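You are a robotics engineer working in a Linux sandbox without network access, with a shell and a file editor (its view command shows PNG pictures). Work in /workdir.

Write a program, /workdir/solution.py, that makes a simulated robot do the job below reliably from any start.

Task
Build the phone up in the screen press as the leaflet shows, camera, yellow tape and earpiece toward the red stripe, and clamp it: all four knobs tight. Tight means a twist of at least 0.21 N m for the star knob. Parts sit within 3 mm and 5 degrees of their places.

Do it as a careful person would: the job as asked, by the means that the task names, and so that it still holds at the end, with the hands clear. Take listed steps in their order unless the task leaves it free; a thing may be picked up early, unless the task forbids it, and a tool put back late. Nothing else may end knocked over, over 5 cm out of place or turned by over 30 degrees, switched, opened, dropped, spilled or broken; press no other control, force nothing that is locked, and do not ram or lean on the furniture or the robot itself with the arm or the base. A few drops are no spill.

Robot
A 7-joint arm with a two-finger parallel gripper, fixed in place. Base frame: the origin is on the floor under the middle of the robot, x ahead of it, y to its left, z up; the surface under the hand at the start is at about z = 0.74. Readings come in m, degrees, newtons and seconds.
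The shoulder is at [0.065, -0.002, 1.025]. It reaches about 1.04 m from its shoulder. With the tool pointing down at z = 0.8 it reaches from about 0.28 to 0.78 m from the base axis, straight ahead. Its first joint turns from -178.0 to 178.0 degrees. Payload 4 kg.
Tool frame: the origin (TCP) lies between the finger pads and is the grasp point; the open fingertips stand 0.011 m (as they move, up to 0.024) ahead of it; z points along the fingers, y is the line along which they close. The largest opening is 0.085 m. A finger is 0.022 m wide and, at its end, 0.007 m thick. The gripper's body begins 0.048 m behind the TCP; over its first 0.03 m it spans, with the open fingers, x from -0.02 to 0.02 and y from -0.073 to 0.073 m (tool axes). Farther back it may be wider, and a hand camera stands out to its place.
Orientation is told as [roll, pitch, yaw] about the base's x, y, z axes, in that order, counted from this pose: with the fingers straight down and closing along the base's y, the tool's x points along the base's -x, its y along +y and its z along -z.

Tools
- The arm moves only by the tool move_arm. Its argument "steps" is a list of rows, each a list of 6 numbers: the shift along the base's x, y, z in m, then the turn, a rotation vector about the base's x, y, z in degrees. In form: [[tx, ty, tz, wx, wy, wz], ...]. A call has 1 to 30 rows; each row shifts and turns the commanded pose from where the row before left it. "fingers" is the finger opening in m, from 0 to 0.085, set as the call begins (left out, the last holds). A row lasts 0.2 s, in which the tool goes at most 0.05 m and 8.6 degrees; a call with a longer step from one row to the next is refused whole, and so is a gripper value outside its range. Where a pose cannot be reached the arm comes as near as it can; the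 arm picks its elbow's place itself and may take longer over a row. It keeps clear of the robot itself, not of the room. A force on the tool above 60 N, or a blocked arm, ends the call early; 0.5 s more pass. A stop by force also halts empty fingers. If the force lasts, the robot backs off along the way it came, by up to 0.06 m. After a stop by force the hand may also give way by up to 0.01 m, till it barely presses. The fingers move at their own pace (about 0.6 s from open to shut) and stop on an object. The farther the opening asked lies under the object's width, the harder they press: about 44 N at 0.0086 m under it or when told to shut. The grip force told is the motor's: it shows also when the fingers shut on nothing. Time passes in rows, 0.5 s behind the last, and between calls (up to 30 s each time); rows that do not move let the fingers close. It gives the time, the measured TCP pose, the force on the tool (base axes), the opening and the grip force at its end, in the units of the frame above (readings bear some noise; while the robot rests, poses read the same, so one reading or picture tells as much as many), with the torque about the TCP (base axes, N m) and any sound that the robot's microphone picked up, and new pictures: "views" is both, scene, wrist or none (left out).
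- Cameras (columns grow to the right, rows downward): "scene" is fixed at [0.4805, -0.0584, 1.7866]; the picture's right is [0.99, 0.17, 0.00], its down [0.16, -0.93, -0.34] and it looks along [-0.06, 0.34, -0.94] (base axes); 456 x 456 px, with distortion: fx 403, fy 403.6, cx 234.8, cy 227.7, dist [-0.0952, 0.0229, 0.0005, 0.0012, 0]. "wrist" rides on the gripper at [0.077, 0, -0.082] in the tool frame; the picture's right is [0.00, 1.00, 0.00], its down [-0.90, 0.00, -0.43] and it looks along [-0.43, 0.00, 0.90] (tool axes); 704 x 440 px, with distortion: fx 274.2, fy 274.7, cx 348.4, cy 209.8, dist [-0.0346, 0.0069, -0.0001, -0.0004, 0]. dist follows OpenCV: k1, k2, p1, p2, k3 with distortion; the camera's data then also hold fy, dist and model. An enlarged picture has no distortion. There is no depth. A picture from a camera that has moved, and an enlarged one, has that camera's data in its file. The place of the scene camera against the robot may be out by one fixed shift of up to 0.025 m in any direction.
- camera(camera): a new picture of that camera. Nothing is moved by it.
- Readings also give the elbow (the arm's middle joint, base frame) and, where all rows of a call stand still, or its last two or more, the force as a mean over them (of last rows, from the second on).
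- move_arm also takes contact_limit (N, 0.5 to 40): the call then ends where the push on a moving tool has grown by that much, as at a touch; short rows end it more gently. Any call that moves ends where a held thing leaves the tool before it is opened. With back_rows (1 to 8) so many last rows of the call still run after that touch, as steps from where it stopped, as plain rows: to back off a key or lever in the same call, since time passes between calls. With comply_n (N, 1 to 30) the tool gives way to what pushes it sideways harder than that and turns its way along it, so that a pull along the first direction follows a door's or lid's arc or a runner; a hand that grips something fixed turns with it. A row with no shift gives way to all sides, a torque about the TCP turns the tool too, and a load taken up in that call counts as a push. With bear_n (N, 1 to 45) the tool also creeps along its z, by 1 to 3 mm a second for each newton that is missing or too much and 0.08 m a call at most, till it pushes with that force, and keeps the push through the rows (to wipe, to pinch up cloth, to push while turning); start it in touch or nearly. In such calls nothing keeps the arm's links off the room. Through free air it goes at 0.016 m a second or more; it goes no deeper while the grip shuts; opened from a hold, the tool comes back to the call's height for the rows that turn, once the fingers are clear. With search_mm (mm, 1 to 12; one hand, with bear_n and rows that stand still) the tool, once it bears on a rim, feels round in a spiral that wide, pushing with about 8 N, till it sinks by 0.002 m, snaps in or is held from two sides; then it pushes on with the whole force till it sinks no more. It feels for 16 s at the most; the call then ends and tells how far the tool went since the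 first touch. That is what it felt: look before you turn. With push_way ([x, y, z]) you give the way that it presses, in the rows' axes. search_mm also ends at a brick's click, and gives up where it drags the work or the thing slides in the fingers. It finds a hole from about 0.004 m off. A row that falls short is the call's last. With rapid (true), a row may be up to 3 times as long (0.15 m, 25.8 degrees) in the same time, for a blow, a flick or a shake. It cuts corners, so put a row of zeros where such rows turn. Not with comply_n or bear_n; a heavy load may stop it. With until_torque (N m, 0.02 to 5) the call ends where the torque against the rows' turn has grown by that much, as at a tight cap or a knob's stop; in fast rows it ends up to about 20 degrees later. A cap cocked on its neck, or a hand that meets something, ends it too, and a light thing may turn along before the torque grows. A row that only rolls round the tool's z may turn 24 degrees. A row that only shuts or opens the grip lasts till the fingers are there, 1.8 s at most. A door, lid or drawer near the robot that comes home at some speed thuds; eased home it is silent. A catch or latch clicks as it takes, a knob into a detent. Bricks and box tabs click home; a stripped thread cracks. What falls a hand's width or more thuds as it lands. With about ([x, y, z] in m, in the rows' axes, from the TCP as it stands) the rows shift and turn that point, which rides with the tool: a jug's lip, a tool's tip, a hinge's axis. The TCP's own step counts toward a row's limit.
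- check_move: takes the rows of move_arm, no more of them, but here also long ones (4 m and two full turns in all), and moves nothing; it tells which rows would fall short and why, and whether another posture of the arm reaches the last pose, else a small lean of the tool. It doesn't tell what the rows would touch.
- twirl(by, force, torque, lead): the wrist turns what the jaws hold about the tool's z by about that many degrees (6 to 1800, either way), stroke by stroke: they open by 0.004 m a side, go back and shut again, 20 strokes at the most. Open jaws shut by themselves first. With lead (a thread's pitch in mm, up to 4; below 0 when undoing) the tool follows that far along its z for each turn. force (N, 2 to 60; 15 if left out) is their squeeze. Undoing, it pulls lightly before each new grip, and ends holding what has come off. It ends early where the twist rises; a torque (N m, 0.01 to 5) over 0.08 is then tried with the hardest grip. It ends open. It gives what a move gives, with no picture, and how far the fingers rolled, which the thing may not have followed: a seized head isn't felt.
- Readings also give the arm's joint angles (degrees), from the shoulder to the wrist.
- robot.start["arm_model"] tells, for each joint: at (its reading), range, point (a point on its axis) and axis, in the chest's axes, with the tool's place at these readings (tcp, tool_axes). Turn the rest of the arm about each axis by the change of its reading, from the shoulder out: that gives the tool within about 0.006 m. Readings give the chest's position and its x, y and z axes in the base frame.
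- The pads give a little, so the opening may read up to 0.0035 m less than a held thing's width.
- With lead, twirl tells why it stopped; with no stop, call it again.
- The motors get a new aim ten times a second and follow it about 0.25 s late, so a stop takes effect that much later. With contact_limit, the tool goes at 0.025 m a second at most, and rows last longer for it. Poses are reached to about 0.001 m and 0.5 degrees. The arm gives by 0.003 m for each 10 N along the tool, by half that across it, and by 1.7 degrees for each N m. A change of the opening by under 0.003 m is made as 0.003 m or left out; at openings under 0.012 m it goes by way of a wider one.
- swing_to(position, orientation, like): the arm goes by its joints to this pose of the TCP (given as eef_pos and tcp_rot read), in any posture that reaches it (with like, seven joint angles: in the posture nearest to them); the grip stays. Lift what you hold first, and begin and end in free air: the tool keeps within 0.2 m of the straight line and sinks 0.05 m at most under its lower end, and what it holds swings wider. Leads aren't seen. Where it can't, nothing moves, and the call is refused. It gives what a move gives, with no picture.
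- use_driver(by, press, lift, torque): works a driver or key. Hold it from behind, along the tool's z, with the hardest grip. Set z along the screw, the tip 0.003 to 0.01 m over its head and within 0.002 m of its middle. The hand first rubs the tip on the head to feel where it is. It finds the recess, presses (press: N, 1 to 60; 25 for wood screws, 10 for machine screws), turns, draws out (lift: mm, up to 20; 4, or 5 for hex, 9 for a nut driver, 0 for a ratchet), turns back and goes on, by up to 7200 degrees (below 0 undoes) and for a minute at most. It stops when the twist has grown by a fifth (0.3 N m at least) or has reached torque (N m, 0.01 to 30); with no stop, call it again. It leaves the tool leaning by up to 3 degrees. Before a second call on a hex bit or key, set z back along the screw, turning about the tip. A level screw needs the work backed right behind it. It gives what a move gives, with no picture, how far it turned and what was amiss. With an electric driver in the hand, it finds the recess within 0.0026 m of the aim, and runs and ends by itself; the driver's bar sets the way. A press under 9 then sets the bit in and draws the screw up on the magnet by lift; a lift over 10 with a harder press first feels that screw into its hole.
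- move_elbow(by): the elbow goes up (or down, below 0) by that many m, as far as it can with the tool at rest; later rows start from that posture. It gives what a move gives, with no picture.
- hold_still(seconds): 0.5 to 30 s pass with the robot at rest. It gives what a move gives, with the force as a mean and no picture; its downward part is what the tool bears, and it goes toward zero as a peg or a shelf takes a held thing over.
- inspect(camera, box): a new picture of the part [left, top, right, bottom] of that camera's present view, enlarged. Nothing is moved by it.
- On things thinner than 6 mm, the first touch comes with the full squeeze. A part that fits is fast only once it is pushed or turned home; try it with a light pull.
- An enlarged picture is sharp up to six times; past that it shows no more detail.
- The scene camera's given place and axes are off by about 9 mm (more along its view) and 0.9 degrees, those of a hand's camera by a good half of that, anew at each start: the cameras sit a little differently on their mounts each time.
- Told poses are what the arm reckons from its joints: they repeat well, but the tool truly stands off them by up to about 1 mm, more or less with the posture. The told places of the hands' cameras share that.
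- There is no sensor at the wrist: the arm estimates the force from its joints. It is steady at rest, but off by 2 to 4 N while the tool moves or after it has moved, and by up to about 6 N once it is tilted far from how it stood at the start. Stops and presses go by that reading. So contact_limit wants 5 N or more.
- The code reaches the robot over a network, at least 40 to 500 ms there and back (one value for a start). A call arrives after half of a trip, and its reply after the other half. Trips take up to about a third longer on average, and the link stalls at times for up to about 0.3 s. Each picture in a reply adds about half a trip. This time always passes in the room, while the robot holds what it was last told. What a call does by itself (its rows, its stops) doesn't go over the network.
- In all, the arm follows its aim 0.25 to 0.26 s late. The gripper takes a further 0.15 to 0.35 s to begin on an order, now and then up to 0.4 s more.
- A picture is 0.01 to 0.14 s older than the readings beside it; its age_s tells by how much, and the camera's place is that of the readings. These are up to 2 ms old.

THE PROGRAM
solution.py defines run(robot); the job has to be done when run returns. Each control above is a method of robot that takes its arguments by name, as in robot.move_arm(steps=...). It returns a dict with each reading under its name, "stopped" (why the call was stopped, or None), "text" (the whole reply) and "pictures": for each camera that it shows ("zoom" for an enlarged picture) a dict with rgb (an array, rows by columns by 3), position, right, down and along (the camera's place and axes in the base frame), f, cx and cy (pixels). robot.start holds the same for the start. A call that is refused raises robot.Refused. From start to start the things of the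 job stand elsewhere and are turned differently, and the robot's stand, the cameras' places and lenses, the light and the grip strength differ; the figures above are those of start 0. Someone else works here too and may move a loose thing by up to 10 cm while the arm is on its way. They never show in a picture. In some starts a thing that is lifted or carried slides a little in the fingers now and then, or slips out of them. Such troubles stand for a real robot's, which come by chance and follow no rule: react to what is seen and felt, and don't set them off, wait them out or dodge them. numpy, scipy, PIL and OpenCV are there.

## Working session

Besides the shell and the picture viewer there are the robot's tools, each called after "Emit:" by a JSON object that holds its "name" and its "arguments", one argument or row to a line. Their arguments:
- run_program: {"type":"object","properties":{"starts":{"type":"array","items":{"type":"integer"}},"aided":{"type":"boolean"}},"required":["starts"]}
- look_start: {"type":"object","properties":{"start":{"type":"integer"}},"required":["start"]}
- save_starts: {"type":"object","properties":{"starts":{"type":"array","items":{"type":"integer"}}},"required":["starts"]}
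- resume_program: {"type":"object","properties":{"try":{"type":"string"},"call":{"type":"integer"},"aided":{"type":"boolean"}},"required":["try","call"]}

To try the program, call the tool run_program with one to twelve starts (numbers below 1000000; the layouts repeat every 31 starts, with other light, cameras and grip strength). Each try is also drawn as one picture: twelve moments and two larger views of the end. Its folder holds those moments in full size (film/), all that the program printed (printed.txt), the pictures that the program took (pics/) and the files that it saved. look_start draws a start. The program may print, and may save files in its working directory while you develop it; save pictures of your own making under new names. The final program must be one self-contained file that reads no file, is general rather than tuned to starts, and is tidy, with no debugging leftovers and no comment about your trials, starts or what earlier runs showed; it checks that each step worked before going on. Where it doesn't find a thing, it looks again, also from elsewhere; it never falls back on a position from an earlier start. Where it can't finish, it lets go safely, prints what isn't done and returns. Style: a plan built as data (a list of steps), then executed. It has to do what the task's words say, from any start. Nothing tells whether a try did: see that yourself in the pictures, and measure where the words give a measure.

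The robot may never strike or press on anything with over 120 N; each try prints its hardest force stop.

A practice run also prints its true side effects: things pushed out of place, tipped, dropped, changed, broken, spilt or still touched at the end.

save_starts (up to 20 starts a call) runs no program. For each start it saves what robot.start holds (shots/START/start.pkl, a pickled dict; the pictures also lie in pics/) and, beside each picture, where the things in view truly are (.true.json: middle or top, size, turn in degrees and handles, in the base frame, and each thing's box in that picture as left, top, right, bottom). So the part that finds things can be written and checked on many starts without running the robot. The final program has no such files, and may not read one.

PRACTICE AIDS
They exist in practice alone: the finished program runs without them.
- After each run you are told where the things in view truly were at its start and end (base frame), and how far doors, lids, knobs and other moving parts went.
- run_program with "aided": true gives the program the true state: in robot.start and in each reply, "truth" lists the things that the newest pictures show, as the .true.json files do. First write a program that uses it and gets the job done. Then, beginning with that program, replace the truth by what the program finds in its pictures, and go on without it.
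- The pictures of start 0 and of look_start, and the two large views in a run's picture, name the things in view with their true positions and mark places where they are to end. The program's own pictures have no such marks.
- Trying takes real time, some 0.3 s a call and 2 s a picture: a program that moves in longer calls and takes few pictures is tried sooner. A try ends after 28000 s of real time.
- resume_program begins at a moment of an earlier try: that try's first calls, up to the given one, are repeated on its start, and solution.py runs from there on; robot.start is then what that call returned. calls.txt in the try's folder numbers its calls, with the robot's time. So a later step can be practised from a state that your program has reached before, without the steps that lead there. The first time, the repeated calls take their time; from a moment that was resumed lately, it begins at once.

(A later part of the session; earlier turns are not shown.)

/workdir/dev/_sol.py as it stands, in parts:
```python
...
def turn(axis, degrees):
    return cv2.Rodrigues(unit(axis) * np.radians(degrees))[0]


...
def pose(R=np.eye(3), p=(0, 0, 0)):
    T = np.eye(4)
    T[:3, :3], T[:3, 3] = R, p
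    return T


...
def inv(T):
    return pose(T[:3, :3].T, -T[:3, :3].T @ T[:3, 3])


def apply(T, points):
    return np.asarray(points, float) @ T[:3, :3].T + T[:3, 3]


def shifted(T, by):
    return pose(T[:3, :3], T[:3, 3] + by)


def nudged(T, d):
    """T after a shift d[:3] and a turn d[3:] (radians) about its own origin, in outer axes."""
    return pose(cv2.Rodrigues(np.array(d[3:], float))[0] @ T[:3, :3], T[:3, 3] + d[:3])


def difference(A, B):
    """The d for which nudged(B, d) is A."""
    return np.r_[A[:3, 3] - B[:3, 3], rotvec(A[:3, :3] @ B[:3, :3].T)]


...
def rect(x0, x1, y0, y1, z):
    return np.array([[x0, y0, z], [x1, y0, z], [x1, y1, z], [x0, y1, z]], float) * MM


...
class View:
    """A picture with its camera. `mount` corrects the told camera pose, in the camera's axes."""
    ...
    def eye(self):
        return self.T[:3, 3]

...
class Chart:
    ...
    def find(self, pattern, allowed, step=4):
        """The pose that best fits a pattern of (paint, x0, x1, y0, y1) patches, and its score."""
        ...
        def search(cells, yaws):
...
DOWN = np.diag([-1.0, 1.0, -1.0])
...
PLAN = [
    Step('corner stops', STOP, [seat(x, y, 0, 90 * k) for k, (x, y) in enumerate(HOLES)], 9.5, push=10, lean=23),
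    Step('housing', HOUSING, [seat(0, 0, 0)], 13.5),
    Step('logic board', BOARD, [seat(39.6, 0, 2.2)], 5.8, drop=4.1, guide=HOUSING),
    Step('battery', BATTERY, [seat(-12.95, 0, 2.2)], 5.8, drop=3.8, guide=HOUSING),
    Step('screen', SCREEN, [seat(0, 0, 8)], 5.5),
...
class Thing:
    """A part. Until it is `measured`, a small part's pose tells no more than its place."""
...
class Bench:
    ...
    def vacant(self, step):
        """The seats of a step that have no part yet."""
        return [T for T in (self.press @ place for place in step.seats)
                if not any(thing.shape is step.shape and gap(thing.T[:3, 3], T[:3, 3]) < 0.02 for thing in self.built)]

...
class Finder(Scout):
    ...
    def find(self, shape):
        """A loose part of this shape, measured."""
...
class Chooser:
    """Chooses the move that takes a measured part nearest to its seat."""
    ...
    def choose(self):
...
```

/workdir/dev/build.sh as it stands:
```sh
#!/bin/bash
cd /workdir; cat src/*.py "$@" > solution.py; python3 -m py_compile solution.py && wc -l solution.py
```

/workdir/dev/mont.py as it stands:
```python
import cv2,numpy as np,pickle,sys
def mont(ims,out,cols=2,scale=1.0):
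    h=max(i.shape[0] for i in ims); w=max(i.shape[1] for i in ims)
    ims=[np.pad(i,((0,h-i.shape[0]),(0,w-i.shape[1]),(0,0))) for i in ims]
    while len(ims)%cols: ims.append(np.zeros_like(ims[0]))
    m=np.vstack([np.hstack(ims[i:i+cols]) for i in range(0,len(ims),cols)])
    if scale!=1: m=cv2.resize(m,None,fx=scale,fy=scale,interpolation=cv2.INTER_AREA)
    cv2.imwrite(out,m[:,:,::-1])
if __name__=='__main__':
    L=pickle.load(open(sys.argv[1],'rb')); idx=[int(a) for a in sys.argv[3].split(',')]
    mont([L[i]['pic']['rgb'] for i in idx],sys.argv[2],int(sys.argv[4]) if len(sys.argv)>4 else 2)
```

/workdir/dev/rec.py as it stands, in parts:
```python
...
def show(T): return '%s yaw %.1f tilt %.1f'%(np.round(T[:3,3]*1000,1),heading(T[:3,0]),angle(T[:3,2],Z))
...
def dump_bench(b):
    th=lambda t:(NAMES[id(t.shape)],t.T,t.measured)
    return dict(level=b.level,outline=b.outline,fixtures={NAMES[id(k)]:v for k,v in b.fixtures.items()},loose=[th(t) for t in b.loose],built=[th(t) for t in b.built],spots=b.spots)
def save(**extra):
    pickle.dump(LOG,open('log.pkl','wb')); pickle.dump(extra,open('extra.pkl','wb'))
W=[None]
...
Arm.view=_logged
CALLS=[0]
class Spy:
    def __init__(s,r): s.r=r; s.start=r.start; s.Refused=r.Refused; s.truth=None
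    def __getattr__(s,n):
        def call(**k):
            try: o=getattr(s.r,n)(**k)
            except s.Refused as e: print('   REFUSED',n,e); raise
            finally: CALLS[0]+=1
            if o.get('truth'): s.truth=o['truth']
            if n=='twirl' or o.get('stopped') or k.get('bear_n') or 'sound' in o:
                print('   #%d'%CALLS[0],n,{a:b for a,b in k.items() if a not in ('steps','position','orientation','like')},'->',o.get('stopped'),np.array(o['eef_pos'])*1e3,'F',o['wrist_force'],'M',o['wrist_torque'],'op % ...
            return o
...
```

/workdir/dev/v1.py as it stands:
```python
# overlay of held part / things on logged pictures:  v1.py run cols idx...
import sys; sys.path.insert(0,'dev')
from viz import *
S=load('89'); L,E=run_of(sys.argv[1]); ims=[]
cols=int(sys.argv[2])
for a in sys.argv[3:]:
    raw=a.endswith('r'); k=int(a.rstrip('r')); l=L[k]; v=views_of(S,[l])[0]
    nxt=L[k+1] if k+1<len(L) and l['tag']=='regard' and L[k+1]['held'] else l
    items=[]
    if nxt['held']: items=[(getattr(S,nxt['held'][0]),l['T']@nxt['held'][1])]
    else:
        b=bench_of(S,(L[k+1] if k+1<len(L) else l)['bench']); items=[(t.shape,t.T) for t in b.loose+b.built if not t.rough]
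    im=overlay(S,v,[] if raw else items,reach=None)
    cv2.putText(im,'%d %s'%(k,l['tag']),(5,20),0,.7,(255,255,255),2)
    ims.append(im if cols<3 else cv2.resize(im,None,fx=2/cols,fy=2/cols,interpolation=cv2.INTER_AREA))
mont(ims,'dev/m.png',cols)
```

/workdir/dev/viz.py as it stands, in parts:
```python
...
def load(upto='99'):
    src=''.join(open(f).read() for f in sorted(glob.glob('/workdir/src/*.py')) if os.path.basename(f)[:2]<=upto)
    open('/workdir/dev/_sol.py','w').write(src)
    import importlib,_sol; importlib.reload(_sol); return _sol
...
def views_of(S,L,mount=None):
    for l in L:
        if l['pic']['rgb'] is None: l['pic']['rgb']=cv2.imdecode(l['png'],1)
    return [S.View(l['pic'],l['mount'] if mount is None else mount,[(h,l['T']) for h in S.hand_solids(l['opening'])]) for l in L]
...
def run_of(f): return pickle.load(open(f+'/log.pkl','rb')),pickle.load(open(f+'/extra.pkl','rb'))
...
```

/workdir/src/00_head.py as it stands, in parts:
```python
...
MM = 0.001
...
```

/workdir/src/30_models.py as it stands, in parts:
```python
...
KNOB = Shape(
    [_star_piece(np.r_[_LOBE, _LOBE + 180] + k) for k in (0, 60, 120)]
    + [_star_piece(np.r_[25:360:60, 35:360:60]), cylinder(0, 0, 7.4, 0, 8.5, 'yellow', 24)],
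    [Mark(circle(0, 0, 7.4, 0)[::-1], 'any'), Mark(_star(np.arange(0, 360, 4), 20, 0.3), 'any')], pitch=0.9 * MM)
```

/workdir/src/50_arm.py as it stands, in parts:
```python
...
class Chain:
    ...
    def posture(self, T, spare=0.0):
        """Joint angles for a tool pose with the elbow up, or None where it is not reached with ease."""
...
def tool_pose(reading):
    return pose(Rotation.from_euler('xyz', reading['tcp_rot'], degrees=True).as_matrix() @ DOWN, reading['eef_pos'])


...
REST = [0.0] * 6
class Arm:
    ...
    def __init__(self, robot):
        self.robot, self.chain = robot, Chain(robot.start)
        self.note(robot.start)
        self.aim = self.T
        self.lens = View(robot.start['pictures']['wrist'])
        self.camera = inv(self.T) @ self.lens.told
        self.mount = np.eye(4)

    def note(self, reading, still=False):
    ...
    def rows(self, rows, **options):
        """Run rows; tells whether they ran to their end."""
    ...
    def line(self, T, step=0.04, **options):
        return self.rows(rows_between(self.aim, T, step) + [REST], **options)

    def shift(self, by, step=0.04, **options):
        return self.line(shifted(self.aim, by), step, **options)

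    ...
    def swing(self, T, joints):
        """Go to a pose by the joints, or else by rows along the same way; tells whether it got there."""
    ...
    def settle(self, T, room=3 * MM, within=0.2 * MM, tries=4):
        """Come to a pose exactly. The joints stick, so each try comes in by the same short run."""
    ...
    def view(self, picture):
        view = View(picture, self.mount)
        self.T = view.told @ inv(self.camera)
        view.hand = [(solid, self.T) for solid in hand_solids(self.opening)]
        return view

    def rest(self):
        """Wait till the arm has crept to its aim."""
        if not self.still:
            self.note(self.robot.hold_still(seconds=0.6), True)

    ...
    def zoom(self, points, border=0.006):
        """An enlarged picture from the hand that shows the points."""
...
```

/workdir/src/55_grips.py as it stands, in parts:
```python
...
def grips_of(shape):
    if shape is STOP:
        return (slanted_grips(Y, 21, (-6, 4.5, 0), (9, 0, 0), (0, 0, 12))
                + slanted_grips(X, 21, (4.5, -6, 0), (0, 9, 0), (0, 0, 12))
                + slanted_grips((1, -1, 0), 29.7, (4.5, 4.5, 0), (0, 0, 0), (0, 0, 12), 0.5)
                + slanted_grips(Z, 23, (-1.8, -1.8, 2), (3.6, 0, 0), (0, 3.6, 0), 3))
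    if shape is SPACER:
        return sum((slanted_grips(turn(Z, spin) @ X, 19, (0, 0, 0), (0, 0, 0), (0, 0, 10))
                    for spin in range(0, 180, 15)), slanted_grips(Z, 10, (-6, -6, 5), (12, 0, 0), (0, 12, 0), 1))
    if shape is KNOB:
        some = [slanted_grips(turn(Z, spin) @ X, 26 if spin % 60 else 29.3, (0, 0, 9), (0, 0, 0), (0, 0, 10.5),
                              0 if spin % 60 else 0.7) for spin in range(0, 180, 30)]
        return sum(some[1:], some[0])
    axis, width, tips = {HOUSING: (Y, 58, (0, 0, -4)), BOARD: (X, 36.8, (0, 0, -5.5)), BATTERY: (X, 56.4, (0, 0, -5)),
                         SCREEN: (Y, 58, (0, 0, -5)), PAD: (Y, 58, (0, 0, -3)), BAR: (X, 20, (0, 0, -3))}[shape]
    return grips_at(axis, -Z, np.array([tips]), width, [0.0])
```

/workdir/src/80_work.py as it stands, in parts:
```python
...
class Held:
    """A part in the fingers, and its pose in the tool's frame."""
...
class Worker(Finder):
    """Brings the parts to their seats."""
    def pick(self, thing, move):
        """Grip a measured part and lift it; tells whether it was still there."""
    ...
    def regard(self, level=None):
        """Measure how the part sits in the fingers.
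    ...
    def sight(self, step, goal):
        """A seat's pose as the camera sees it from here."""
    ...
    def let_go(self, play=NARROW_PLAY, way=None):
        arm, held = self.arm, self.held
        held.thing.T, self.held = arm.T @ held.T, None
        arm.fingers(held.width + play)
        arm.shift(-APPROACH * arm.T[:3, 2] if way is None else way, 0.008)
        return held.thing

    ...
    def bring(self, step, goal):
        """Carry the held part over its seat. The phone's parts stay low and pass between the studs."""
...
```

View /workdir/runs/023_start2/film.png

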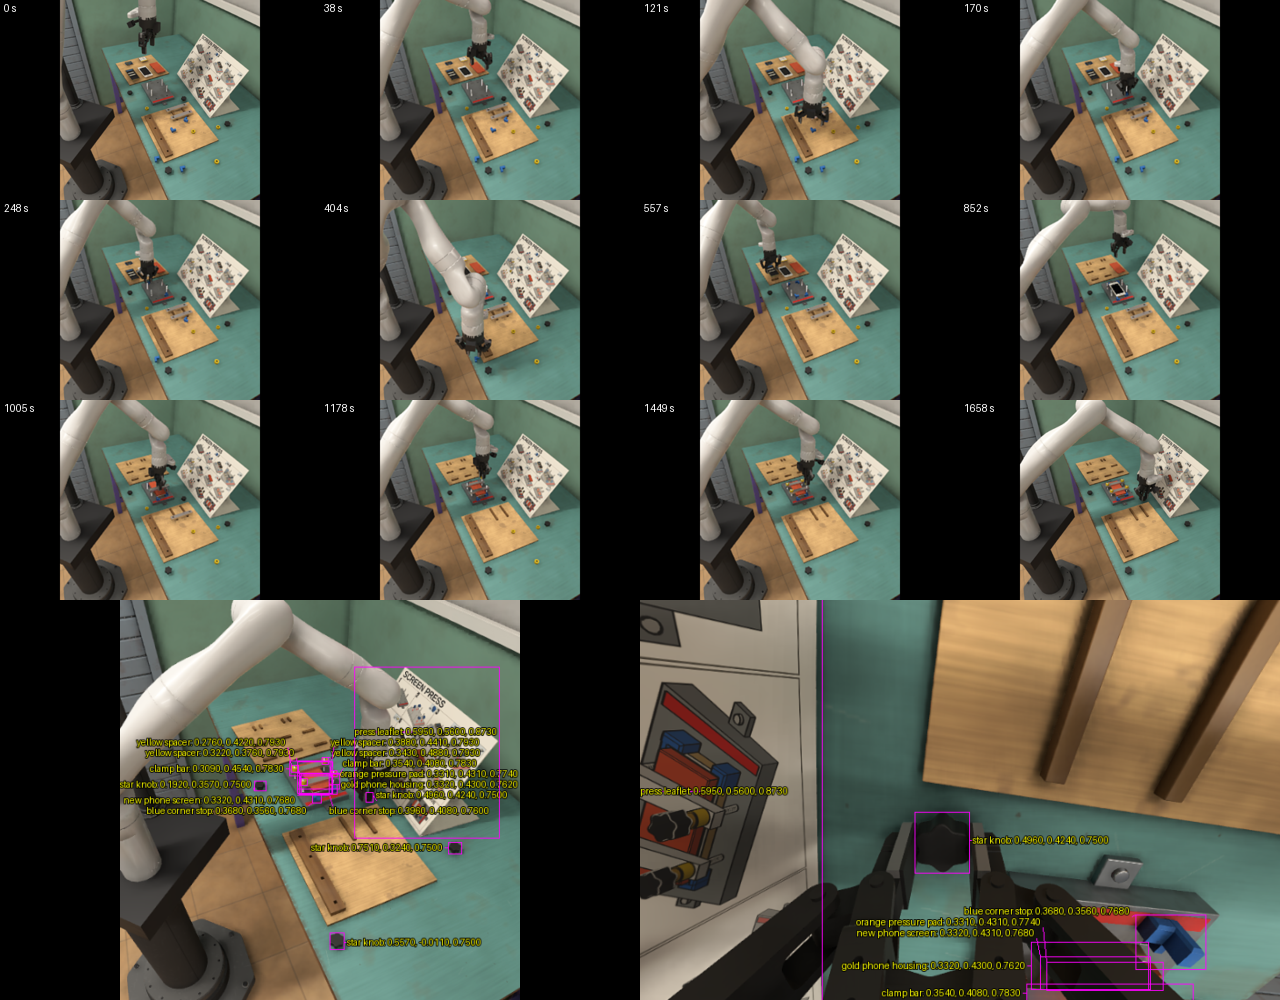

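```bash
cd /workdir && python3 dev/v1.py runs/023_start2 3 45 46 47 48 49 50 51 52 44 && sed -n '805,809p' runs/023_start2/calls.txt | cut -c1-250; python3 - <<'E'
import sys; sys.path.insert(0,'/workdir/dev')
from viz import *
L,E=run_of('/workdir/runs/023_start2')
print([(i,l['tag'],round(l['opening']*1e3,1)) for i,l in enumerate(L[155:],155)])
print(E['mount'])
E
ls runs/023_start2 runs/023_start2/film
```

```text
805 1522.8 s move_arm
806 1524.4 s move_arm
807 1525.5 s move_arm
808 1527.3 s move_arm
809 1528.4 s move_arm
[(155, 'inspect', 25.5), (156, 'inspect', 25.5), (157, 'examine_small', 25.5), (158, 'examine_small', 25.5), (159, 'examine_small', 25.5), (160, 'pick', 38.5), (161, '', 32.0), (162, 'examine_small', 32.0), (163, 'examine_small', 32.0), (164, 'examine_small', 32.0), (165, 'pick', 38.0), (166, '', 32.0), (167, 'examine_small', 32.0), (168, 'examine_small', 32.0), (169, 'examine_small', 32.0), (170, 'pick', 38.0), (171, '', 32.0), (172, 'examine_small', 32.0), (173, 'examine_small', 32.0), (174, 'examine_small', 32.0), (175, 'pick', 38.0)]
[[ 9.99931019e-01  5.35402365e-03  1.04542187e-02  5.82550709e-03]
 [-5.34617684e-03  9.99985406e-01 -7.78390174e-04  2.40579724e-04]
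 [-1.04582336e-02  7.22446379e-04  9.99945050e-01 -5.56848807e-03]
 [ 0.00000000e+00  0.00000000e+00  0.00000000e+00  1.00000000e+00]]
runs/023_start2:
calls.txt
extra.pkl
film
film.png
log.pkl
pics
printed.txt
solution.py

runs/023_start2/film:
00_0s.png
01_38s.png
02_121s.png
03_170s.png
04_248s.png
05_404s.png
06_557s.png
07_852s.png
08_1005s.png
09_1178s.png
10_1449s.png
11_1658s.png
```

View /workdir/dev/m.png

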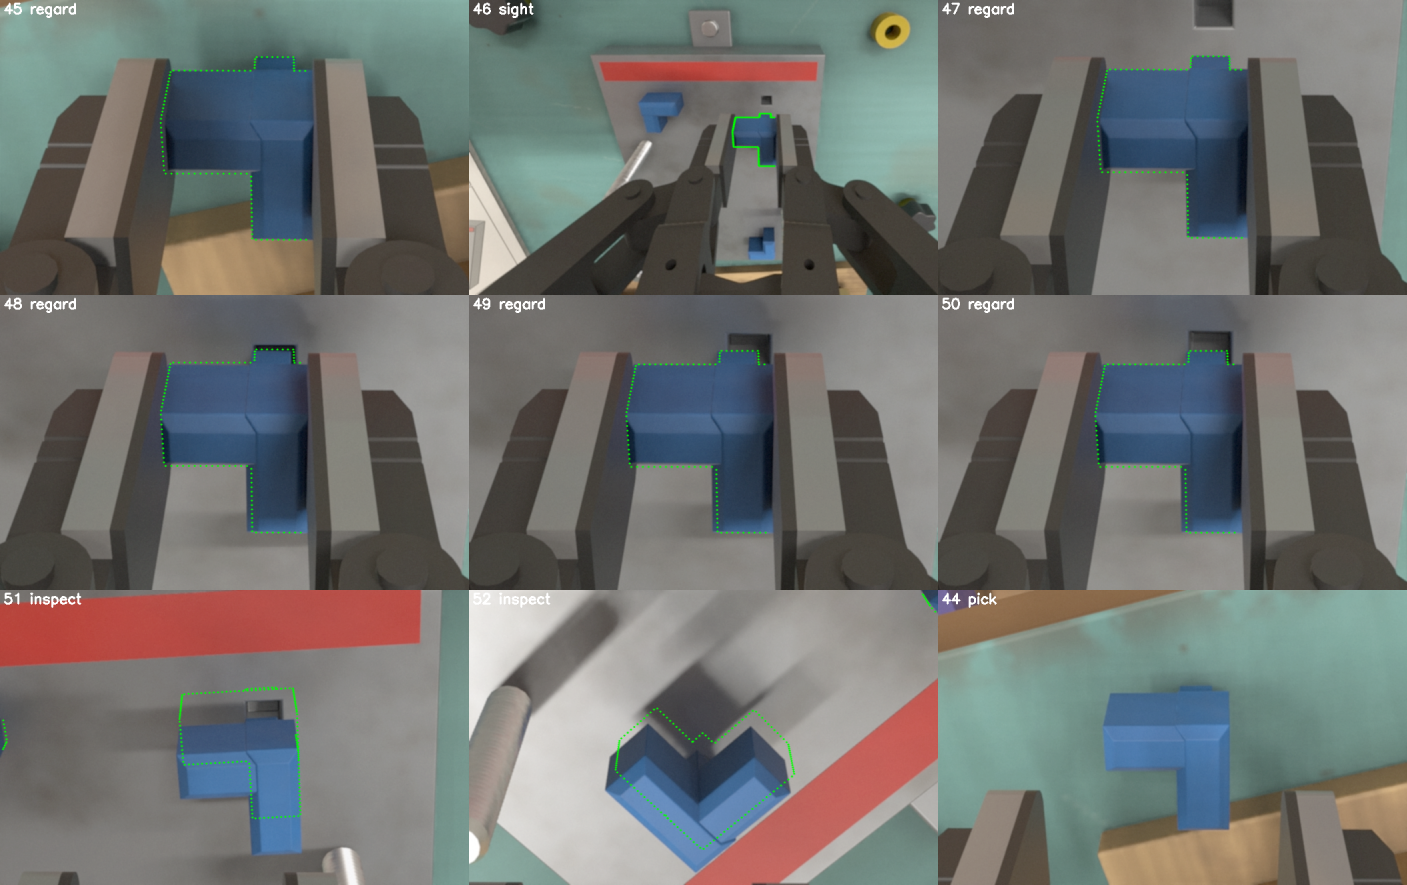

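```bash
cd /workdir && cat > dev/t6.py <<'E'
def run(robot):
    w=W[0]=Worker(Spy(robot)); arm=w.arm
    e=lambda T: '%s %s'%(np.round(difference(arm.T,T)[:3]*1e3,2),np.round(np.degrees(difference(arm.T,T)[3:]),2))
    try:
        for yaw in (-45,45,135):
            T=pose(turn(Z,yaw)@DOWN,(0.33,0.43,0.90))
            arm.swing(T,arm.chain.posture(T)); print('swing',yaw,e(T))
            for k in range(4):
                arm.still=False; arm.rest(); print('  rest',e(T))
            arm.note(arm.robot.hold_still(seconds=5)); print('  rest5',e(T))
            for k in range(6):
                arm.shift(-2.5*MM*Z,1.3*MM); a=e(arm.aim); arm.rest(); print('  down',a,'|',e(arm.aim))
            arm.note(arm.robot.hold_still(seconds=5)); print('  rest5',e(arm.aim))
            G=arm.aim
            for k in range(8):
                G=shifted(G,-1.5*MM*Z); d=difference(G,shifted(arm.T,-1.5*MM*Z))
                arm.line(nudged(shifted(arm.aim,-1.5*MM*Z),0.6*d),1.3*MM); arm.rest(); print('  servo',e(G),'aim',np.round(difference(arm.aim,G)[:3]*1e3,2))
    finally:
        print('\n'*3000)
E
dev/build.sh dev/rec.py dev/t6.py
```

```text
1990 solution.py
```

Emit:
{"name": "run_program", "arguments": {
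  "starts": [2]
}}

```text
start 2: the program crashed; ended at 62 s after 35 calls; force stops 0; side effects: none; picture: runs/024_start2/film.png
truly, at the start (base frame, m): gold phone housing middle [0.126, 0.516, 0.76], turned -41.0 degrees; blue logic board middle [0.035, 0.635, 0.758], turned -41.0 degrees; flat phone battery middle [0.107, 0.718, 0.758], turned -41.0 degrees; new phone screen middle [0.185, 0.584, 0.758], turned -41.0 degrees; orange pressure pad middle [0.244, 0.652, 0.76], turned -41.0 degrees; blue corner stop middle [0.511, 0.185, 0.759], turned -137.0 degrees; blue corner stop middle [0.554, 0.268, 0.759], turned 165.0 degrees; blue corner stop middle [0.61, 0.015, 0.751], turned 121.0 degrees; blue corner stop middle [0.497, 0.018, 0.751], turned 120.0 degrees; clamp bar middle [0.482, 0.331, 0.761], turned -45.0 degrees; clamp bar middle [0.522, 0.291, 0.761], turned -45.0 degrees; yellow spacer middle [0.333, 0.282, 0.745], turned -69.0 degrees; yellow spacer middle [0.71, 0.291, 0.745], turned -123.0 degrees; yellow spacer middle [0.734, 0.101, 0.745], turned 125.0 degrees; yellow spacer middle [0.603, 0.215, 0.753], turned -135.0 degrees; star knob middle [0.192, 0.357, 0.75], turned -93.0 degrees
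truly, at the end (base frame, m): gold phone housing middle [0.126, 0.516, 0.76], turned -41.0 degrees; blue logic board middle [0.035, 0.635, 0.758], turned -41.0 degrees; flat phone battery middle [0.107, 0.718, 0.758], turned -41.0 degrees; new phone screen middle [0.185, 0.584, 0.758], turned -41.0 degrees; orange pressure pad middle [0.244, 0.652, 0.76], turned -41.0 degrees; blue corner stop middle [0.511, 0.185, 0.759], turned -137.0 degrees; blue corner stop middle [0.554, 0.268, 0.759], turned 165.0 degrees; blue corner stop middle [0.61, 0.015, 0.751], turned 121.0 degrees; blue corner stop middle [0.497, 0.018, 0.751], turned 120.0 degrees; clamp bar middle [0.482, 0.331, 0.761], turned -45.0 degrees; clamp bar middle [0.522, 0.291, 0.761], turned -45.0 degrees; yellow spacer middle [0.333, 0.282, 0.745], turned -69.0 degrees; yellow spacer middle [0.71, 0.291, 0.745], turned -123.0 degrees; yellow spacer middle [0.734, 0.101, 0.745], turned 125.0 degrees; yellow spacer middle [0.603, 0.215, 0.753], turned -135.0 degrees; star knob middle [0.192, 0.357, 0.75], turned -93.0 degrees










































































































































































































































































































































































































































































































































































































































































































































































































































































































































































































































































































































































































































































































































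
























































































































































































































































































































































































































































































































































































































































































Traceback (most recent call last):
  File "solution.py", line 1978, in run
    arm.swing(T,arm.chain.posture(T)); print('swing',yaw,e(T))
    ~~~~~~~~~^^^^^^^^^^^^^^^^^^^^^^^^
  File "solution.py", line 1020, in swing
    like=joints.tolist()))
         ^^^^^^^^^^^^^
AttributeError: 'NoneType' object has no attribute 'tolist'
```

```bash
cd /workdir && grep -v '^$' runs/024_start2/printed.txt | cut -c1-260
```

```text
swing -45 [-0.3 -0.2 -0.4] [ 0.14 -0.14  0.1 ]
  rest [-0.3 -0.1  0.1] [ 0.14 -0.14  0.1 ]
  rest [-0.3 -0.1  0. ] [ 0.14 -0.14  0.1 ]
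  rest [-0.3 -0.1  0. ] [ 0.14 -0.14  0.1 ]
  rest [-0.3 -0.1  0. ] [ 0.14 -0.14  0.1 ]
  rest5 [-0.3 -0.1  0. ] [ 0.14 -0.14  0.1 ]
  down [ 0.  -0.2 -0.1] [ 0.14 -0.14  0.1 ] | [ 0.  -0.1 -0. ] [ 0.14 -0.14  0.1 ]
  down [0.1 0.1 0.2] [ 0.14 -0.14  0.1 ] | [0.2 0.2 0.4] [ 0.14 -0.14  0.1 ]
  down [ 0.2  0.1 -0.3] [ 0.14 -0.14  0.1 ] | [ 0.2  0.2 -0.1] [ 0.14 -0.14  0.1 ]
  down [0.2 0.2 0.2] [ 0.14 -0.14  0.1 ] | [0.2 0.3 0.3] [ 0.14 -0.14  0.1 ]
  down [0.1 0.3 0.3] [ 0.14 -0.14  0.1 ] | [0.1 0.3 0.5] [ 0.14 -0.14  0.1 ]
  down [0.1 0.2 0.4] [ 0.14 -0.14  0.1 ] | [0.1 0.2 0.5] [ 0.14 -0.14  0.1 ]
  rest5 [0.1 0.2 0.5] [ 0.14 -0.14  0.1 ]
  servo [0.2 0.2 0.3] [ 0.14 -0.14  0.1 ] aim [-0.06 -0.12 -0.3 ]
  servo [ 0.2 -0.2  0.2] [-0.    0.28  0.1 ] aim [-0.18 -0.24 -0.48]
  servo [-0.2 -0.2  0.8] [-0.    0.28  0.1 ] aim [-0.3  -0.12 -0.6 ]
  servo [-0.2 -0.1 -0.1] [-0.14 -0.14 -0.3 ] aim [-0.18  0.   -1.08]
  servo [-0.1  0.1  0.3] [-0.14 -0.14 -0.3 ] aim [-0.06  0.06 -1.02]
  servo [-0.2  0.3 -0.2] [-0.14 -0.14  0.2 ] aim [-0.   0.  -1.2]
  servo [ 0.4 -0.5  0.1] [-0.14 -0.14  0.2 ] aim [ 0.12 -0.18 -1.08]
  servo [ 0.1  0.2 -0. ] [ 0.35  0.07 -0.3 ] aim [-0.12  0.12 -1.14]
Traceback (most recent call last):
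  File "solution.py", line 1978, in run
    arm.swing(T,arm.chain.posture(T)); print('swing',yaw,e(T))
    ~~~~~~~~~^^^^^^^^^^^^^^^^^^^^^^^^
  File "solution.py", line 1020, in swing
    like=joints.tolist()))
         ^^^^^^^^^^^^^
AttributeError: 'NoneType' object has no attribute 'tolist'
```

```bash
cd /workdir && cat > dev/mkres.py <<'E'
# mkres.py RUN CALL -> dev/_state.py : state of the program at that call
import sys,pickle,base64,zlib,glob,re,os
import numpy as np
run=glob.glob('/workdir/runs/%s*'%sys.argv[1])[0]; call=int(sys.argv[2])
L=pickle.load(open(run+'/log.pkl','rb')); E=pickle.load(open(run+'/extra.pkl','rb'))
n=int(re.search(r'start(\d+)',run).group(1))
st=E.get('start') or pickle.load(open('/workdir/shots/%d/start.pkl'%n,'rb'))
st=dict(st); pic=dict(st['pictures']['wrist']); pic['rgb']=np.zeros_like(pic['rgb']); st['pictures']={'wrist':pic}
l=next((l for l in L if l['call']>call),L[-1])
d=dict(start=st,bench=dict(l['bench'],spots=E['bench']['spots']),held=l['held'],mount=l['mount'],call=call)
print(l['tag'],l['call'],l['held'] and l['held'][0],[t[0] for t in d['bench']['built']],[t[0] for t in d['bench']['loose']])
open('/workdir/dev/_state.py','w').write('''
import base64,zlib
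STATE=pickle.loads(zlib.decompress(base64.b64decode(%r)))
def resumed(robot,width=None):
    spy=Spy(robot); spy.start=STATE['start']; w=W[0]=Worker(spy); b,d=w.bench,STATE['bench']; G=globals()
    b.level,b.outline,b.spots=d['level'],d['outline'],d['spots']
    b.fixtures={G[k]:v for k,v in d['fixtures'].items()}
    b.loose=[Thing(G[k],T,m) for k,T,m in d['loose']]; b.built=[Thing(G[k],T,m) for k,T,m in d['built']]
    w.arm.mount=STATE['mount']; CALLS[0]=STATE['call']; w.arm.rest(); w.arm.aim=w.arm.T
    if STATE['held']: w.held=Held(Thing(G[STATE['held'][0]],w.arm.T@STATE['held'][1],True),STATE['held'][1],width or w.arm.opening)
    return w
'''%base64.b64encode(zlib.compress(pickle.dumps(d))).decode())
E
python3 - <<'E'
p='/workdir/dev/rec.py'; s=open(p).read()
s=s.replace("pickle.dump(extra,open('extra.pkl','wb'))","pickle.dump(dict(extra,reads=READS,start=W[0].arm.robot.start),open('extra.pkl','wb'))")
s=s.replace("CALLS=[0]\n","CALLS=[0]\nREADS=[]\n")
s=s.replace("            if o.get('truth')","            READS.append((CALLS[0],n,k,{a:b for a,b in o.items() if a!='pictures'}))\n            if o.get('truth')")
open(p,'w').write(s)
E
cat > dev/t7.py <<'E'
def run(robot):
    w=resumed(robot,0.021); arm=w.arm; P=w.bench.press
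    def pr(tag): print(tag,show(inv(P)@arm.T@w.held.T),'lag',(P[:3,:3].T@(arm.T-arm.aim)[:3,3])*1e3,'F',P[:3,:3].T@arm.force)
    try:
        step=PLAN[0]; goal=w.bench.vacant(step)[0]; print(show(inv(P)@arm.T))
        g=w.sight(step,goal); print(show(inv(P)@g)); w.regard()
        for dx in (0,):
            arm.settle(shifted(g@inv(w.held.T),13.5*MM*Z)); pr('settled'); g2=w.sight(step,goal); w.regard(); pr('again')
            arm.zoom(apply(goal,rect(-12,12,-12,12,0)))
            for k in range(6):
                arm.shift(-1.5*MM*Z,1.3*MM); arm.rest(); pr('down'); arm.zoom(apply(goal,rect(-12,12,-12,12,0)))
            arm.shift(6*MM*Z); pr('up')
        arm.rows([REST]*3,bear_n=10,search_mm=3); pr('search')
        arm.zoom(apply(goal,rect(-12,12,-12,12,0))); w.regard(); pr('end')
        w.let_go(way=0.04*Z)
    finally:
        save(bench=dump_bench(w.bench),mount=w.arm.mount); print('\n'*3000)
E
python3 dev/mkres.py 023 211 && dev/build.sh dev/rec.py dev/_state.py dev/t7.py; sed -n '209,214p' runs/023_start2/calls.txt
```

```text
sight 212 STOP ['STOP', 'STOP', 'STOP'] ['HOUSING', 'BOARD', 'BATTERY', 'SCREEN', 'PAD', 'BAR', 'BAR', 'KNOB', 'KNOB', 'KNOB', 'KNOB', 'SPACER', 'SPACER', 'SPACER', 'SPACER']
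2001 solution.py
209 435.5 s swing_to
210 436.7 s swing_to
211 438.3 s hold_still
212 438.6 s inspect
213 439.2 s inspect
214 441.1 s move_arm
```

Emit:
{"name": "resume_program", "arguments": {
  "try": "023_start2",
  "call": 211
}}

```text
start 2: the program ran to its end; ended at 495 s after 40 calls; force stops 0; side effects: none; picture: runs/025_start2/film.png
truly, at the start (base frame, m): gold phone housing middle [0.126, 0.516, 0.76], turned -41.0 degrees; blue logic board middle [0.035, 0.635, 0.758], turned -41.0 degrees; flat phone battery middle [0.107, 0.718, 0.758], turned -41.0 degrees; new phone screen middle [0.185, 0.584, 0.758], turned -41.0 degrees; orange pressure pad middle [0.244, 0.652, 0.76], turned -41.0 degrees; blue corner stop middle [0.511, 0.185, 0.759], turned -137.0 degrees; blue corner stop middle [0.554, 0.268, 0.759], turned 165.0 degrees; blue corner stop middle [0.61, 0.015, 0.751], turned 121.0 degrees; blue corner stop middle [0.497, 0.018, 0.751], turned 120.0 degrees; clamp bar middle [0.482, 0.331, 0.761], turned -45.0 degrees; clamp bar middle [0.522, 0.291, 0.761], turned -45.0 degrees; yellow spacer middle [0.333, 0.282, 0.745], turned -69.0 degrees; yellow spacer middle [0.71, 0.291, 0.745], turned -123.0 degrees; yellow spacer middle [0.734, 0.101, 0.745], turned 125.0 degrees; yellow spacer middle [0.603, 0.215, 0.753], turned -135.0 degrees; star knob middle [0.192, 0.357, 0.75], turned -93.0 degrees
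truly, at the end (base frame, m): gold phone housing middle [0.126, 0.516, 0.76], turned -41.0 degrees; blue logic board middle [0.035, 0.635, 0.758], turned -41.0 degrees; flat phone battery middle [0.107, 0.718, 0.758], turned -41.0 degrees; new phone screen middle [0.185, 0.584, 0.758], turned -41.0 degrees; orange pressure pad middle [0.244, 0.652, 0.76], turned -41.0 degrees; blue corner stop middle [0.396, 0.408, 0.76], turned -45.0 degrees; blue corner stop middle [0.269, 0.455, 0.76], turned 135.0 degrees; blue corner stop middle [0.356, 0.368, 0.76], turned -135.0 degrees; clamp bar middle [0.482, 0.331, 0.761], turned -45.0 degrees; clamp bar middle [0.522, 0.291, 0.761], turned -45.0 degrees; yellow spacer middle [0.333, 0.282, 0.745], turned -69.0 degrees; yellow spacer middle [0.71, 0.291, 0.745], turned -123.0 degrees; yellow spacer middle [0.734, 0.101, 0.745], turned 125.0 degrees; yellow spacer middle [0.602, 0.215, 0.753], turned -135.0 degrees; star knob middle [0.192, 0.357, 0.75], turned -93.0 degrees; star knob middle [0.557, -0.011, 0.75], turned -77.0 degrees
```

```bash
cd /workdir && grep -v '^$' runs/025_start2/printed.txt | cut -c1-600
```

```text
[ 66.9 -27.7  54.1] yaw -0.5 tilt 179.7
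 sight #213 p0 0.93 [ 0.04  0.75 -0.1 ] [ 0.   0.  -0.1]
[ 64.7 -32.5  -0.1] yaw 89.9 tilt 0.0
 regard #214 p1 0.62 [-0.04  0.19  0.01 -0.02  0.04  0.05] op 20.8
settled [ 65.1 -32.5  14.1] yaw 90.0 tilt 0.5 lag [0.02 0.53 0.21] F [-0.57 -1.13 -0.1 ]
 sight #223 p2 0.99 [ 0.13  0.77 -0.11] [0. 0. 0.]
 regard #224 p3 0.62 [ 0.07  0.39  0.02  0.02  0.3  -0.08] op 20.8
again [ 64.2 -32.   13.6] yaw 90.0 tilt 0.9 lag [-0.99  1.45 -0.28] F [-0.57 -1.13 -0.1 ]
down [ 65.2 -32.9  12. ] yaw 90.1 tilt 0.8 lag [ 0.02  0.53 -0.39] F [-0.57 -1.27  0.5 ]
down [ 65.2 -33.   10.9] yaw 90.1 tilt 0.8 lag [0.02 0.39 0.01] F [-0.71 -0.71  0.5 ]
down [ 65.2 -33.    9.7] yaw 90.1 tilt 0.8 lag [0.02 0.39 0.31] F [ 0.07 -0.5   1.  ]
down [ 65.2 -33.1   8.6] yaw 90.1 tilt 0.8 lag [0.09 0.32 0.71] F [-0.57 -1.41  2.9 ]
down [ 65.3 -33.3   6.7] yaw 90.1 tilt 0.8 lag [0.16 0.11 0.31] F [-0.42 -0.57  1.3 ]
down [ 65.2 -33.3   5.7] yaw 90.1 tilt 0.8 lag [0.02 0.11 0.81] F [-0.42 -0.57  1.4 ]
up [ 65.2 -33.2  10.9] yaw 90.1 tilt 0.8 lag [0.09 0.18 0.01] F [-1.06 -0.64 -0.2 ]
   #245 move_arm {'bear_n': 10, 'search_mm': 3} -> stopped in row 3: it sank and bears again, or is held from two sides; the commanded pose is now the measured one [360.1 362.9 784.9] F [-1.8, -0.1, 1.6] M [0.0, -0.08, -0.02] op 20.8  t: 487.2
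eef_pos: [0.3601, 0.3629, 0.7849]
tcp_rot: [-0.2, -1.2, 136.1]
wrist_force: [-1.8, -0.1, 1.6]
mean force: [-1.66, -2.25, 7.97]
wrist_torque: [0.0, -0.08, -0.02]
opening: 0.0208
gripper_force: 32.0
joint angles: [49.9, 41.0, 0.6, 101.1, -2.6, 37.7, -91.2]
elbow: [0.2419, 0.2072, 1.3419]
join
search [ 65.6 -33.5   0.5] yaw 91.3 tilt 0.7 lag [0. 0. 0.] F [-1.2  -1.34  1.6 ]
 regard #248 p12 0.48 [-0.07  0.02  0.    0.    0.02 -0.01] op 20.8
end [ 64.6 -32.5   0.1] yaw 91.1 tilt 0.6 lag [-0.96  0.93 -0.32] F [-1.49 -0.92  1.2 ]
 let_go #248 [ 64.6 -32.5   0.1] yaw 91.1 tilt 0.6 F [-1.7  0.4  1.2]
```

```bash
cd /workdir && python3 - <<'E'
import sys; sys.path.insert(0,'/workdir/dev')
from viz import *
S=load('89'); np.set_printoptions(suppress=True,precision=2,linewidth=170)
L,E=run_of('/workdir/runs/025_start2')
st=E['start']; C0=S.inv(S.tool_pose(st))@S.View(st['pictures']['wrist']).told
print(C0[:3,3]*1e3, st['eef_pos'],st['tcp_rot'], {k:v for k,v in st['pictures']['wrist'].items() if k!='rgb'})
R={c:o for c,n,k,o in E['reads']}
vs=views_of(S,L)
for l,v in zip(L,vs):
    c=max(c for c in R if c<=l['call'] and 'eef_pos' in R[c])
    C=S.inv(S.tool_pose(R[c]))@v.told; d=S.difference(C,C0)
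    print(l['call'],c,d[:3]*1e3,np.degrees(d[3:]),R[c]['eef_pos'],R[c]['tcp_rot'])
print({k:v for k,v in L[0]['pic'].items() if k!='rgb'})
print(R[L[0]['call']])
E
```

```text
[ 77.44   0.91 -82.27] [0.3124, 0.3725, 1.0531] [-0.2, 0.1, 0.0] {'position': array([0.24, 0.37, 1.14]), 'right': array([ 0.,  1., -0.]), 'down': array([0.9 , 0.  , 0.43]), 'along': array([ 0.43, -0.  , -0.9 ]), 'f': 274.2, 'cx': 348.4, 'cy': 209.8, 'fy': 274.7, 'dist': array([-0.03,  0.01, -0.  , -0.  ,  0.  ]), 'model': 'radial', 'age_s': 0.048}
213 212 [-1.15 -0.81  0.37] [-0.02  0.22  0.07] [0.3597, 0.3634, 0.812] [0.0, -0.3, 134.6]
214 212 [-1.15 -0.81  0.37] [-0.02  0.22  0.07] [0.3597, 0.3634, 0.812] [0.0, -0.3, 134.6]
223 222 [-1.21 -0.76  0.23] [0.02 0.19 0.05] [0.3599, 0.3641, 0.7985] [0.2, 0.2, 134.9]
224 222 [-1.28 -0.83  0.23] [0.02 0.19 0.05] [0.3599, 0.3641, 0.7985] [0.2, 0.2, 134.9]
225 222 [-1.28 -0.83  0.23] [0.02 0.19 0.05] [0.3599, 0.3641, 0.7985] [0.2, 0.2, 134.9]
228 227 [-1.43 -0.97  0.53] [0.02 0.19 0.04] [0.3599, 0.3641, 0.7964] [0.2, 0.2, 134.9]
231 230 [-1.5  -0.9   0.23] [0.02 0.18 0.04] [0.3598, 0.364, 0.7953] [0.2, 0.2, 134.9]
234 233 [-1.28 -0.97  0.23] [0.02 0.17 0.06] [0.3598, 0.364, 0.7941] [0.2, 0.2, 134.9]
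237 236 [-1.36 -0.76  0.53] [-0.06  0.16  0.05] [0.3598, 0.3639, 0.793] [0.2, 0.2, 134.9]
240 239 [-1.43 -0.83  0.03] [0.01 0.18 0.05] [0.3597, 0.3637, 0.7911] [0.2, 0.2, 134.9]
243 242 [-1.14 -0.97  0.13] [0.02 0.17 0.05] [0.3596, 0.3638, 0.7901] [0.2, 0.2, 134.9]
247 246 [-1.22 -0.97  0.15] [0.01 0.14 0.02] [0.3601, 0.3628, 0.7849] [-0.2, -1.2, 136.0]
248 246 [-1.22 -0.97  0.15] [0.01 0.14 0.02] [0.3601, 0.3628, 0.7849] [-0.2, -1.2, 136.0]
{'position': array([0.41, 0.31, 0.89]), 'right': array([-0.71, -0.7 , -0.  ]), 'down': array([-0.63,  0.64,  0.43]), 'along': array([-0.3 ,  0.31, -0.9 ]), 'f': 399.3, 'cx': 452.4, 'cy': 120.7, 'age_s': 0.027}
{'stopped': None, 'text': '1.46 times; it has an f, cx and cy of its own', '1.46 times; it has an f, cx and cy of its own': ''}
```

```bash
cd /workdir && python3 - <<'E'
p='src/50_arm.py'; s=open(p).read()
s=s.replace('''        self.camera = inv(self.T) @ self.lens.told
        self.mount = np.eye(4)
''','''        self.camera = inv(self.T) @ self.lens.told
        self.cameras, self.mount = [], np.eye(4)
''')
s=s.replace('''        view = View(picture, self.mount)
        self.T = view.told @ inv(self.camera)
''','''        """A picture from the hand. Each one also tells anew where the camera rides and where the tool stands."""
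        view = View(picture, self.mount)
        self.cameras = self.cameras[-30:] + [inv(tool_pose(self.reading)) @ view.told]
        self.camera = nudged(self.camera, np.median([difference(T, self.camera) for T in self.cameras], 0))
        self.T = view.told @ inv(self.camera)
''')
open(p,'w').write(s)
p='src/55_grips.py'; s=open(p).read()
s=s.replace("26 if spin % 60 else 29.3","28")
open(p,'w').write(s)
E
cat > dev/t7.py <<'E'
def run(robot):
    w=resumed(robot); arm=w.arm; P=w.bench.press
    def pr(tag): print(tag,show(inv(P)@arm.T@w.held.T),'lag',(P[:3,:3].T@(arm.T-arm.aim)[:3,3])*1e3,'F',P[:3,:3].T@arm.force,'M',arm.reading['wrist_torque'],'op',arm.opening)
    try:
        step=PLAN[-1]
        thing=w.find(KNOB); m=Chooser(arm.chain,w.bench,thing,step).choose(); print(m.grip)
        w.pick(thing,m); w.bring(step,m.goal); g=w.sight(step,m.goal); w.regard()
        arm.settle(shifted(g@inv(w.held.T),11*MM*Z)); pr('settled')
        for k in range(7):
            arm.shift(-1*MM*Z,1.3*MM); arm.rest(); pr('down')
        arm.zoom(apply(g,rect(-22,22,-22,22,10)))
        for k in range(5):
            o=arm.note(arm.robot.twirl(by=720,force=15,torque=0.3,lead=1.25)); arm.aim=arm.T; print(o['text']); pr('twirl')
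            arm.zoom(apply(g,rect(-22,22,-22,22,10)))
        arm.shift(0.04*Z)
    finally:
        save(bench=dump_bench(w.bench),mount=w.arm.mount); print('\n'*3000)
E
python3 dev/mkres.py 023 791 && dev/build.sh dev/rec.py dev/_state.py dev/t7.py
```

```text
examine_small 794 None ['STOP', 'STOP', 'STOP', 'STOP', 'HOUSING', 'BOARD', 'BATTERY', 'SCREEN', 'PAD', 'BAR', 'BAR', 'SPACER', 'SPACER', 'SPACER', 'SPACER'] ['KNOB', 'KNOB', 'KNOB', 'KNOB']
2004 solution.py
```

Emit:
{"name": "resume_program", "arguments": {
  "try": "023_start2",
  "call": 791
}}

```text
start 2: the program ran to its end; ended at 1815 s after 64 calls; force stops 0; side effects: none; picture: runs/026_start2/film.png
truly, at the start (base frame, m): gold phone housing middle [0.126, 0.516, 0.76], turned -41.0 degrees; blue logic board middle [0.035, 0.635, 0.758], turned -41.0 degrees; flat phone battery middle [0.107, 0.718, 0.758], turned -41.0 degrees; new phone screen middle [0.185, 0.584, 0.758], turned -41.0 degrees; orange pressure pad middle [0.244, 0.652, 0.76], turned -41.0 degrees; blue corner stop middle [0.511, 0.185, 0.759], turned -137.0 degrees; blue corner stop middle [0.554, 0.268, 0.759], turned 165.0 degrees; blue corner stop middle [0.61, 0.015, 0.751], turned 121.0 degrees; blue corner stop middle [0.497, 0.018, 0.751], turned 120.0 degrees; clamp bar middle [0.482, 0.331, 0.761], turned -45.0 degrees; clamp bar middle [0.522, 0.291, 0.761], turned -45.0 degrees; yellow spacer middle [0.333, 0.282, 0.745], turned -69.0 degrees; yellow spacer middle [0.71, 0.291, 0.745], turned -123.0 degrees; yellow spacer middle [0.734, 0.101, 0.745], turned 125.0 degrees; yellow spacer middle [0.603, 0.215, 0.753], turned -135.0 degrees; star knob middle [0.192, 0.357, 0.75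], turned -93.0 degrees
truly, at the end (base frame, m): gold phone housing middle [0.332, 0.43, 0.762], turned -46.0 degrees; new phone screen middle [0.331, 0.431, 0.767], turned -45.0 degrees; orange pressure pad middle [0.331, 0.431, 0.773], turned 135.0 degrees; blue corner stop middle [0.396, 0.408, 0.76], turned -45.0 degrees; blue corner stop middle [0.269, 0.455, 0.761], turned 135.0 degrees; blue corner stop middle [0.368, 0.356, 0.768], turned -141.0 degrees; clamp bar middle [0.355, 0.409, 0.787], turned -45.0 degrees; clamp bar middle [0.309, 0.454, 0.783], turned -45.0 degrees; yellow spacer middle [0.342, 0.487, 0.792], turned -36.0 degrees; yellow spacer middle [0.322, 0.376, 0.805], turned 148.0 degrees; yellow spacer middle [0.388, 0.443, 0.789], turned -176.0 degrees; yellow spacer middle [0.277, 0.422, 0.793], turned 37.0 degrees; star knob middle [0.192, 0.357, 0.75], turned -93.0 degrees; star knob middle [0.557, -0.011, 0.75], turned -77.0 degrees; star knob middle [0.388, 0.442, 0.806], turned 146.0 degrees; star knob middle [0.751, 0.324, 0.75], turned 21.0 degrees
```

```bash
cd /workdir && grep -v '^$' runs/026_start2/printed.txt | cut -c1-400 | grep -v '^chest\|^elbow\|^joint\|^eef\|^tcp\|^wrist'
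```

```text
 examine_small #799 p2 KNOB True [495.8 423.  739.9] yaw 24.3 tilt 0.0
 choose #799 p2 w28+12 0>0 seat
[[ 0.5  -0.87  0.    0.  ]
 [-0.87 -0.5   0.    0.  ]
 [ 0.   -0.   -1.    0.03]
 [ 0.    0.    0.    1.  ]]
 regard #810 p4 0.69 [ 0.51 -0.16 -0.39 -0.05 -0.9   0.07] op 28.3
 pick #811 p4 True 0.69 op 28.3 grip 39
 sight #815 p5 0.81 [ 0.13  0.16 -0.05] [ 0.   0.  -0.1]
 regard #816 p6 0.59 [ 0.22  0.08  0.09 -0.    0.63  0.03] op 28.3
settled [31.7 47.  50.9] yaw 149.8 tilt 0.2 lag [ 0.18  0.17 -0.19] F [-0.85 -0.56 -0.3 ] M [-0.01, 0.01, -0.07] op 0.0283
down [31.5 46.7 49.8] yaw 149.8 tilt 0.2 lag [ 0.04 -0.11 -0.29] F [-0.42 -0.57 -0.6 ] M [0.09, 0.08, -0.01] op 0.0283
down [31.4 46.8 48.6] yaw 149.8 tilt 0.2 lag [-0.03 -0.04 -0.49] F [-0.5  -0.78 -0.4 ] M [0.1, 0.03, 0.01] op 0.0283
down [31.6 47.1 47.6] yaw 149.8 tilt 0.2 lag [ 0.11  0.24 -0.49] F [ 1.2  -0.21 -0.5 ] M [0.19, -0.07, 0.04] op 0.0283
down [32.2 47.3 46.5] yaw 149.8 tilt 0.2 lag [ 0.75  0.45 -0.59] F [ 1.13 -0.   -1.  ] M [0.18, -0.12, -0.05] op 0.0283
down [32.3 47.2 46.5] yaw 149.8 tilt 0.2 lag [0.82 0.38 0.41] F [1.34 0.64 0.5 ] M [0.18, -0.11, -0.03] op 0.0283
down [32.2 47.2 46.5] yaw 149.8 tilt 0.3 lag [0.75 0.31 1.41] F [1.34 0.78 0.5 ] M [0.2, -0.09, -0.07] op 0.0283
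down [32.2 47.2 46.5] yaw 149.8 tilt 0.3 lag [0.75 0.31 2.41] F [1.41 0.28 2.4 ] M [0.16, -0.1, -0.06] op 0.0283
   #840 twirl {'by': 720, 'force': 15, 'torque': 0.3, 'lead': 1.25} -> None [387.2 441.1 834.2] F [0.0, -0.6, 1.3] M [0.05, 0.08, -0.08] op 42.1  t: 1620.5
mean force: [0.02, -0.65, 1.13]
opening: 0.0421
gripper_force: 0.0
t: 1620.5
mean force: [0.02, -0.65, 1.13]
opening: 0.0421
gripper_force: 0.0
fingers rolled: 720.0
strokes: 5
twirl [32.  46.2 45.4] yaw -29.9 tilt 1.0 lag [0. 0. 0.] F [ 0.42 -0.42  1.3 ] M [0.05, 0.08, -0.08] op 0.0421
   #843 twirl {'by': 720, 'force': 15, 'torque': 0.3, 'lead': 1.25} -> None [387.9 441.4 833.1] F [-0.3, -0.8, 0.1] M [0.21, 0.0, 0.07] op 42.1  t: 1682.8
mean force: [-0.09, -0.98, -1.39]
opening: 0.0421
gripper_force: 0.0
ches
t: 1682.8
mean force: [-0.09, -0.98, -1.39]
opening: 0.0421
gripper_force: 0.0
fingers rolled: 720.0
strokes: 5
twirl [32.3 47.  44.3] yaw -30.2 tilt 1.1 lag [0. 0. 0.] F [ 0.35 -0.78  0.1 ] M [0.21, 0.0, 0.07] op 0.0421
   #846 twirl {'by': 720, 'force': 15, 'torque': 0.3, 'lead': 1.25} -> None [387.8 441.3 831.9] F [-0.3, -0.8, 0.9] M [0.2, 0.0, 0.14] op 42.1  t: 1745.2
mean force: [-0.65, -0.85, 0.34]
opening: 0.0421
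gripper_force: 0.1
t: 1745.2
mean force: [-0.65, -0.85, 0.34]
opening: 0.0421
gripper_force: 0.1
fingers rolled: 720.0
strokes: 5
twirl [32.  46.5 43.1] yaw -30.3 tilt 0.3 lag [0. 0. 0.] F [ 0.35 -0.78  0.9 ] M [0.2, 0.0, 0.14] op 0.0421
   #849 twirl {'by': 720, 'force': 15, 'torque': 0.3, 'lead': 1.25} -> the twist at the wrist rose to the torque asked for [388.2 441.  831.6] F [-0.6, 0.4, -0.3] M [0.13, -0.06, -0.03] op 42.1  t: 1797.5
mean force: [-0.74, 0.33, -0.37]
opening: 0.0421
gripper_force: 0.0
t: 1797.5
mean force: [-0.74, 0.33, -0.37]
opening: 0.0421
gripper_force: 0.0
fingers rolled: 282.0
strokes: 6
stopped: the twist at the wrist rose to the torque asked for
twirl [33.  46.8 42.8] yaw 40.0 tilt 0.7 lag [0. 0. 0.] F [-0.71 -0.14 -0.3 ] M [0.13, -0.06, -0.03] op 0.0421
   #852 twirl {'by': 720, 'force': 15, 'torque': 0.3, 'lead': 1.25} -> the twist at the wrist rose to the torque asked for [388.1 440.9 832. ] F [-1.0, -0.4, -0.7] M [0.32, -0.03, -0.07] op 42.9  t: 1811.5
mean force: [-1.05, -0.27, -0.68]
opening: 0.0429
gripper_force: 0.0
ch
t: 1811.5
mean force: [-1.05, -0.27, -0.68]
opening: 0.0429
gripper_force: 0.0
fingers rolled: 2.0
strokes: 2
stopped: the twist at the wrist rose to the torque asked for
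twirl [32.9 46.7 43.2] yaw 33.6 tilt 0.5 lag [0. 0. 0.] F [-0.43 -0.99 -0.7 ] M [0.32, -0.03, -0.07] op 0.0429
```

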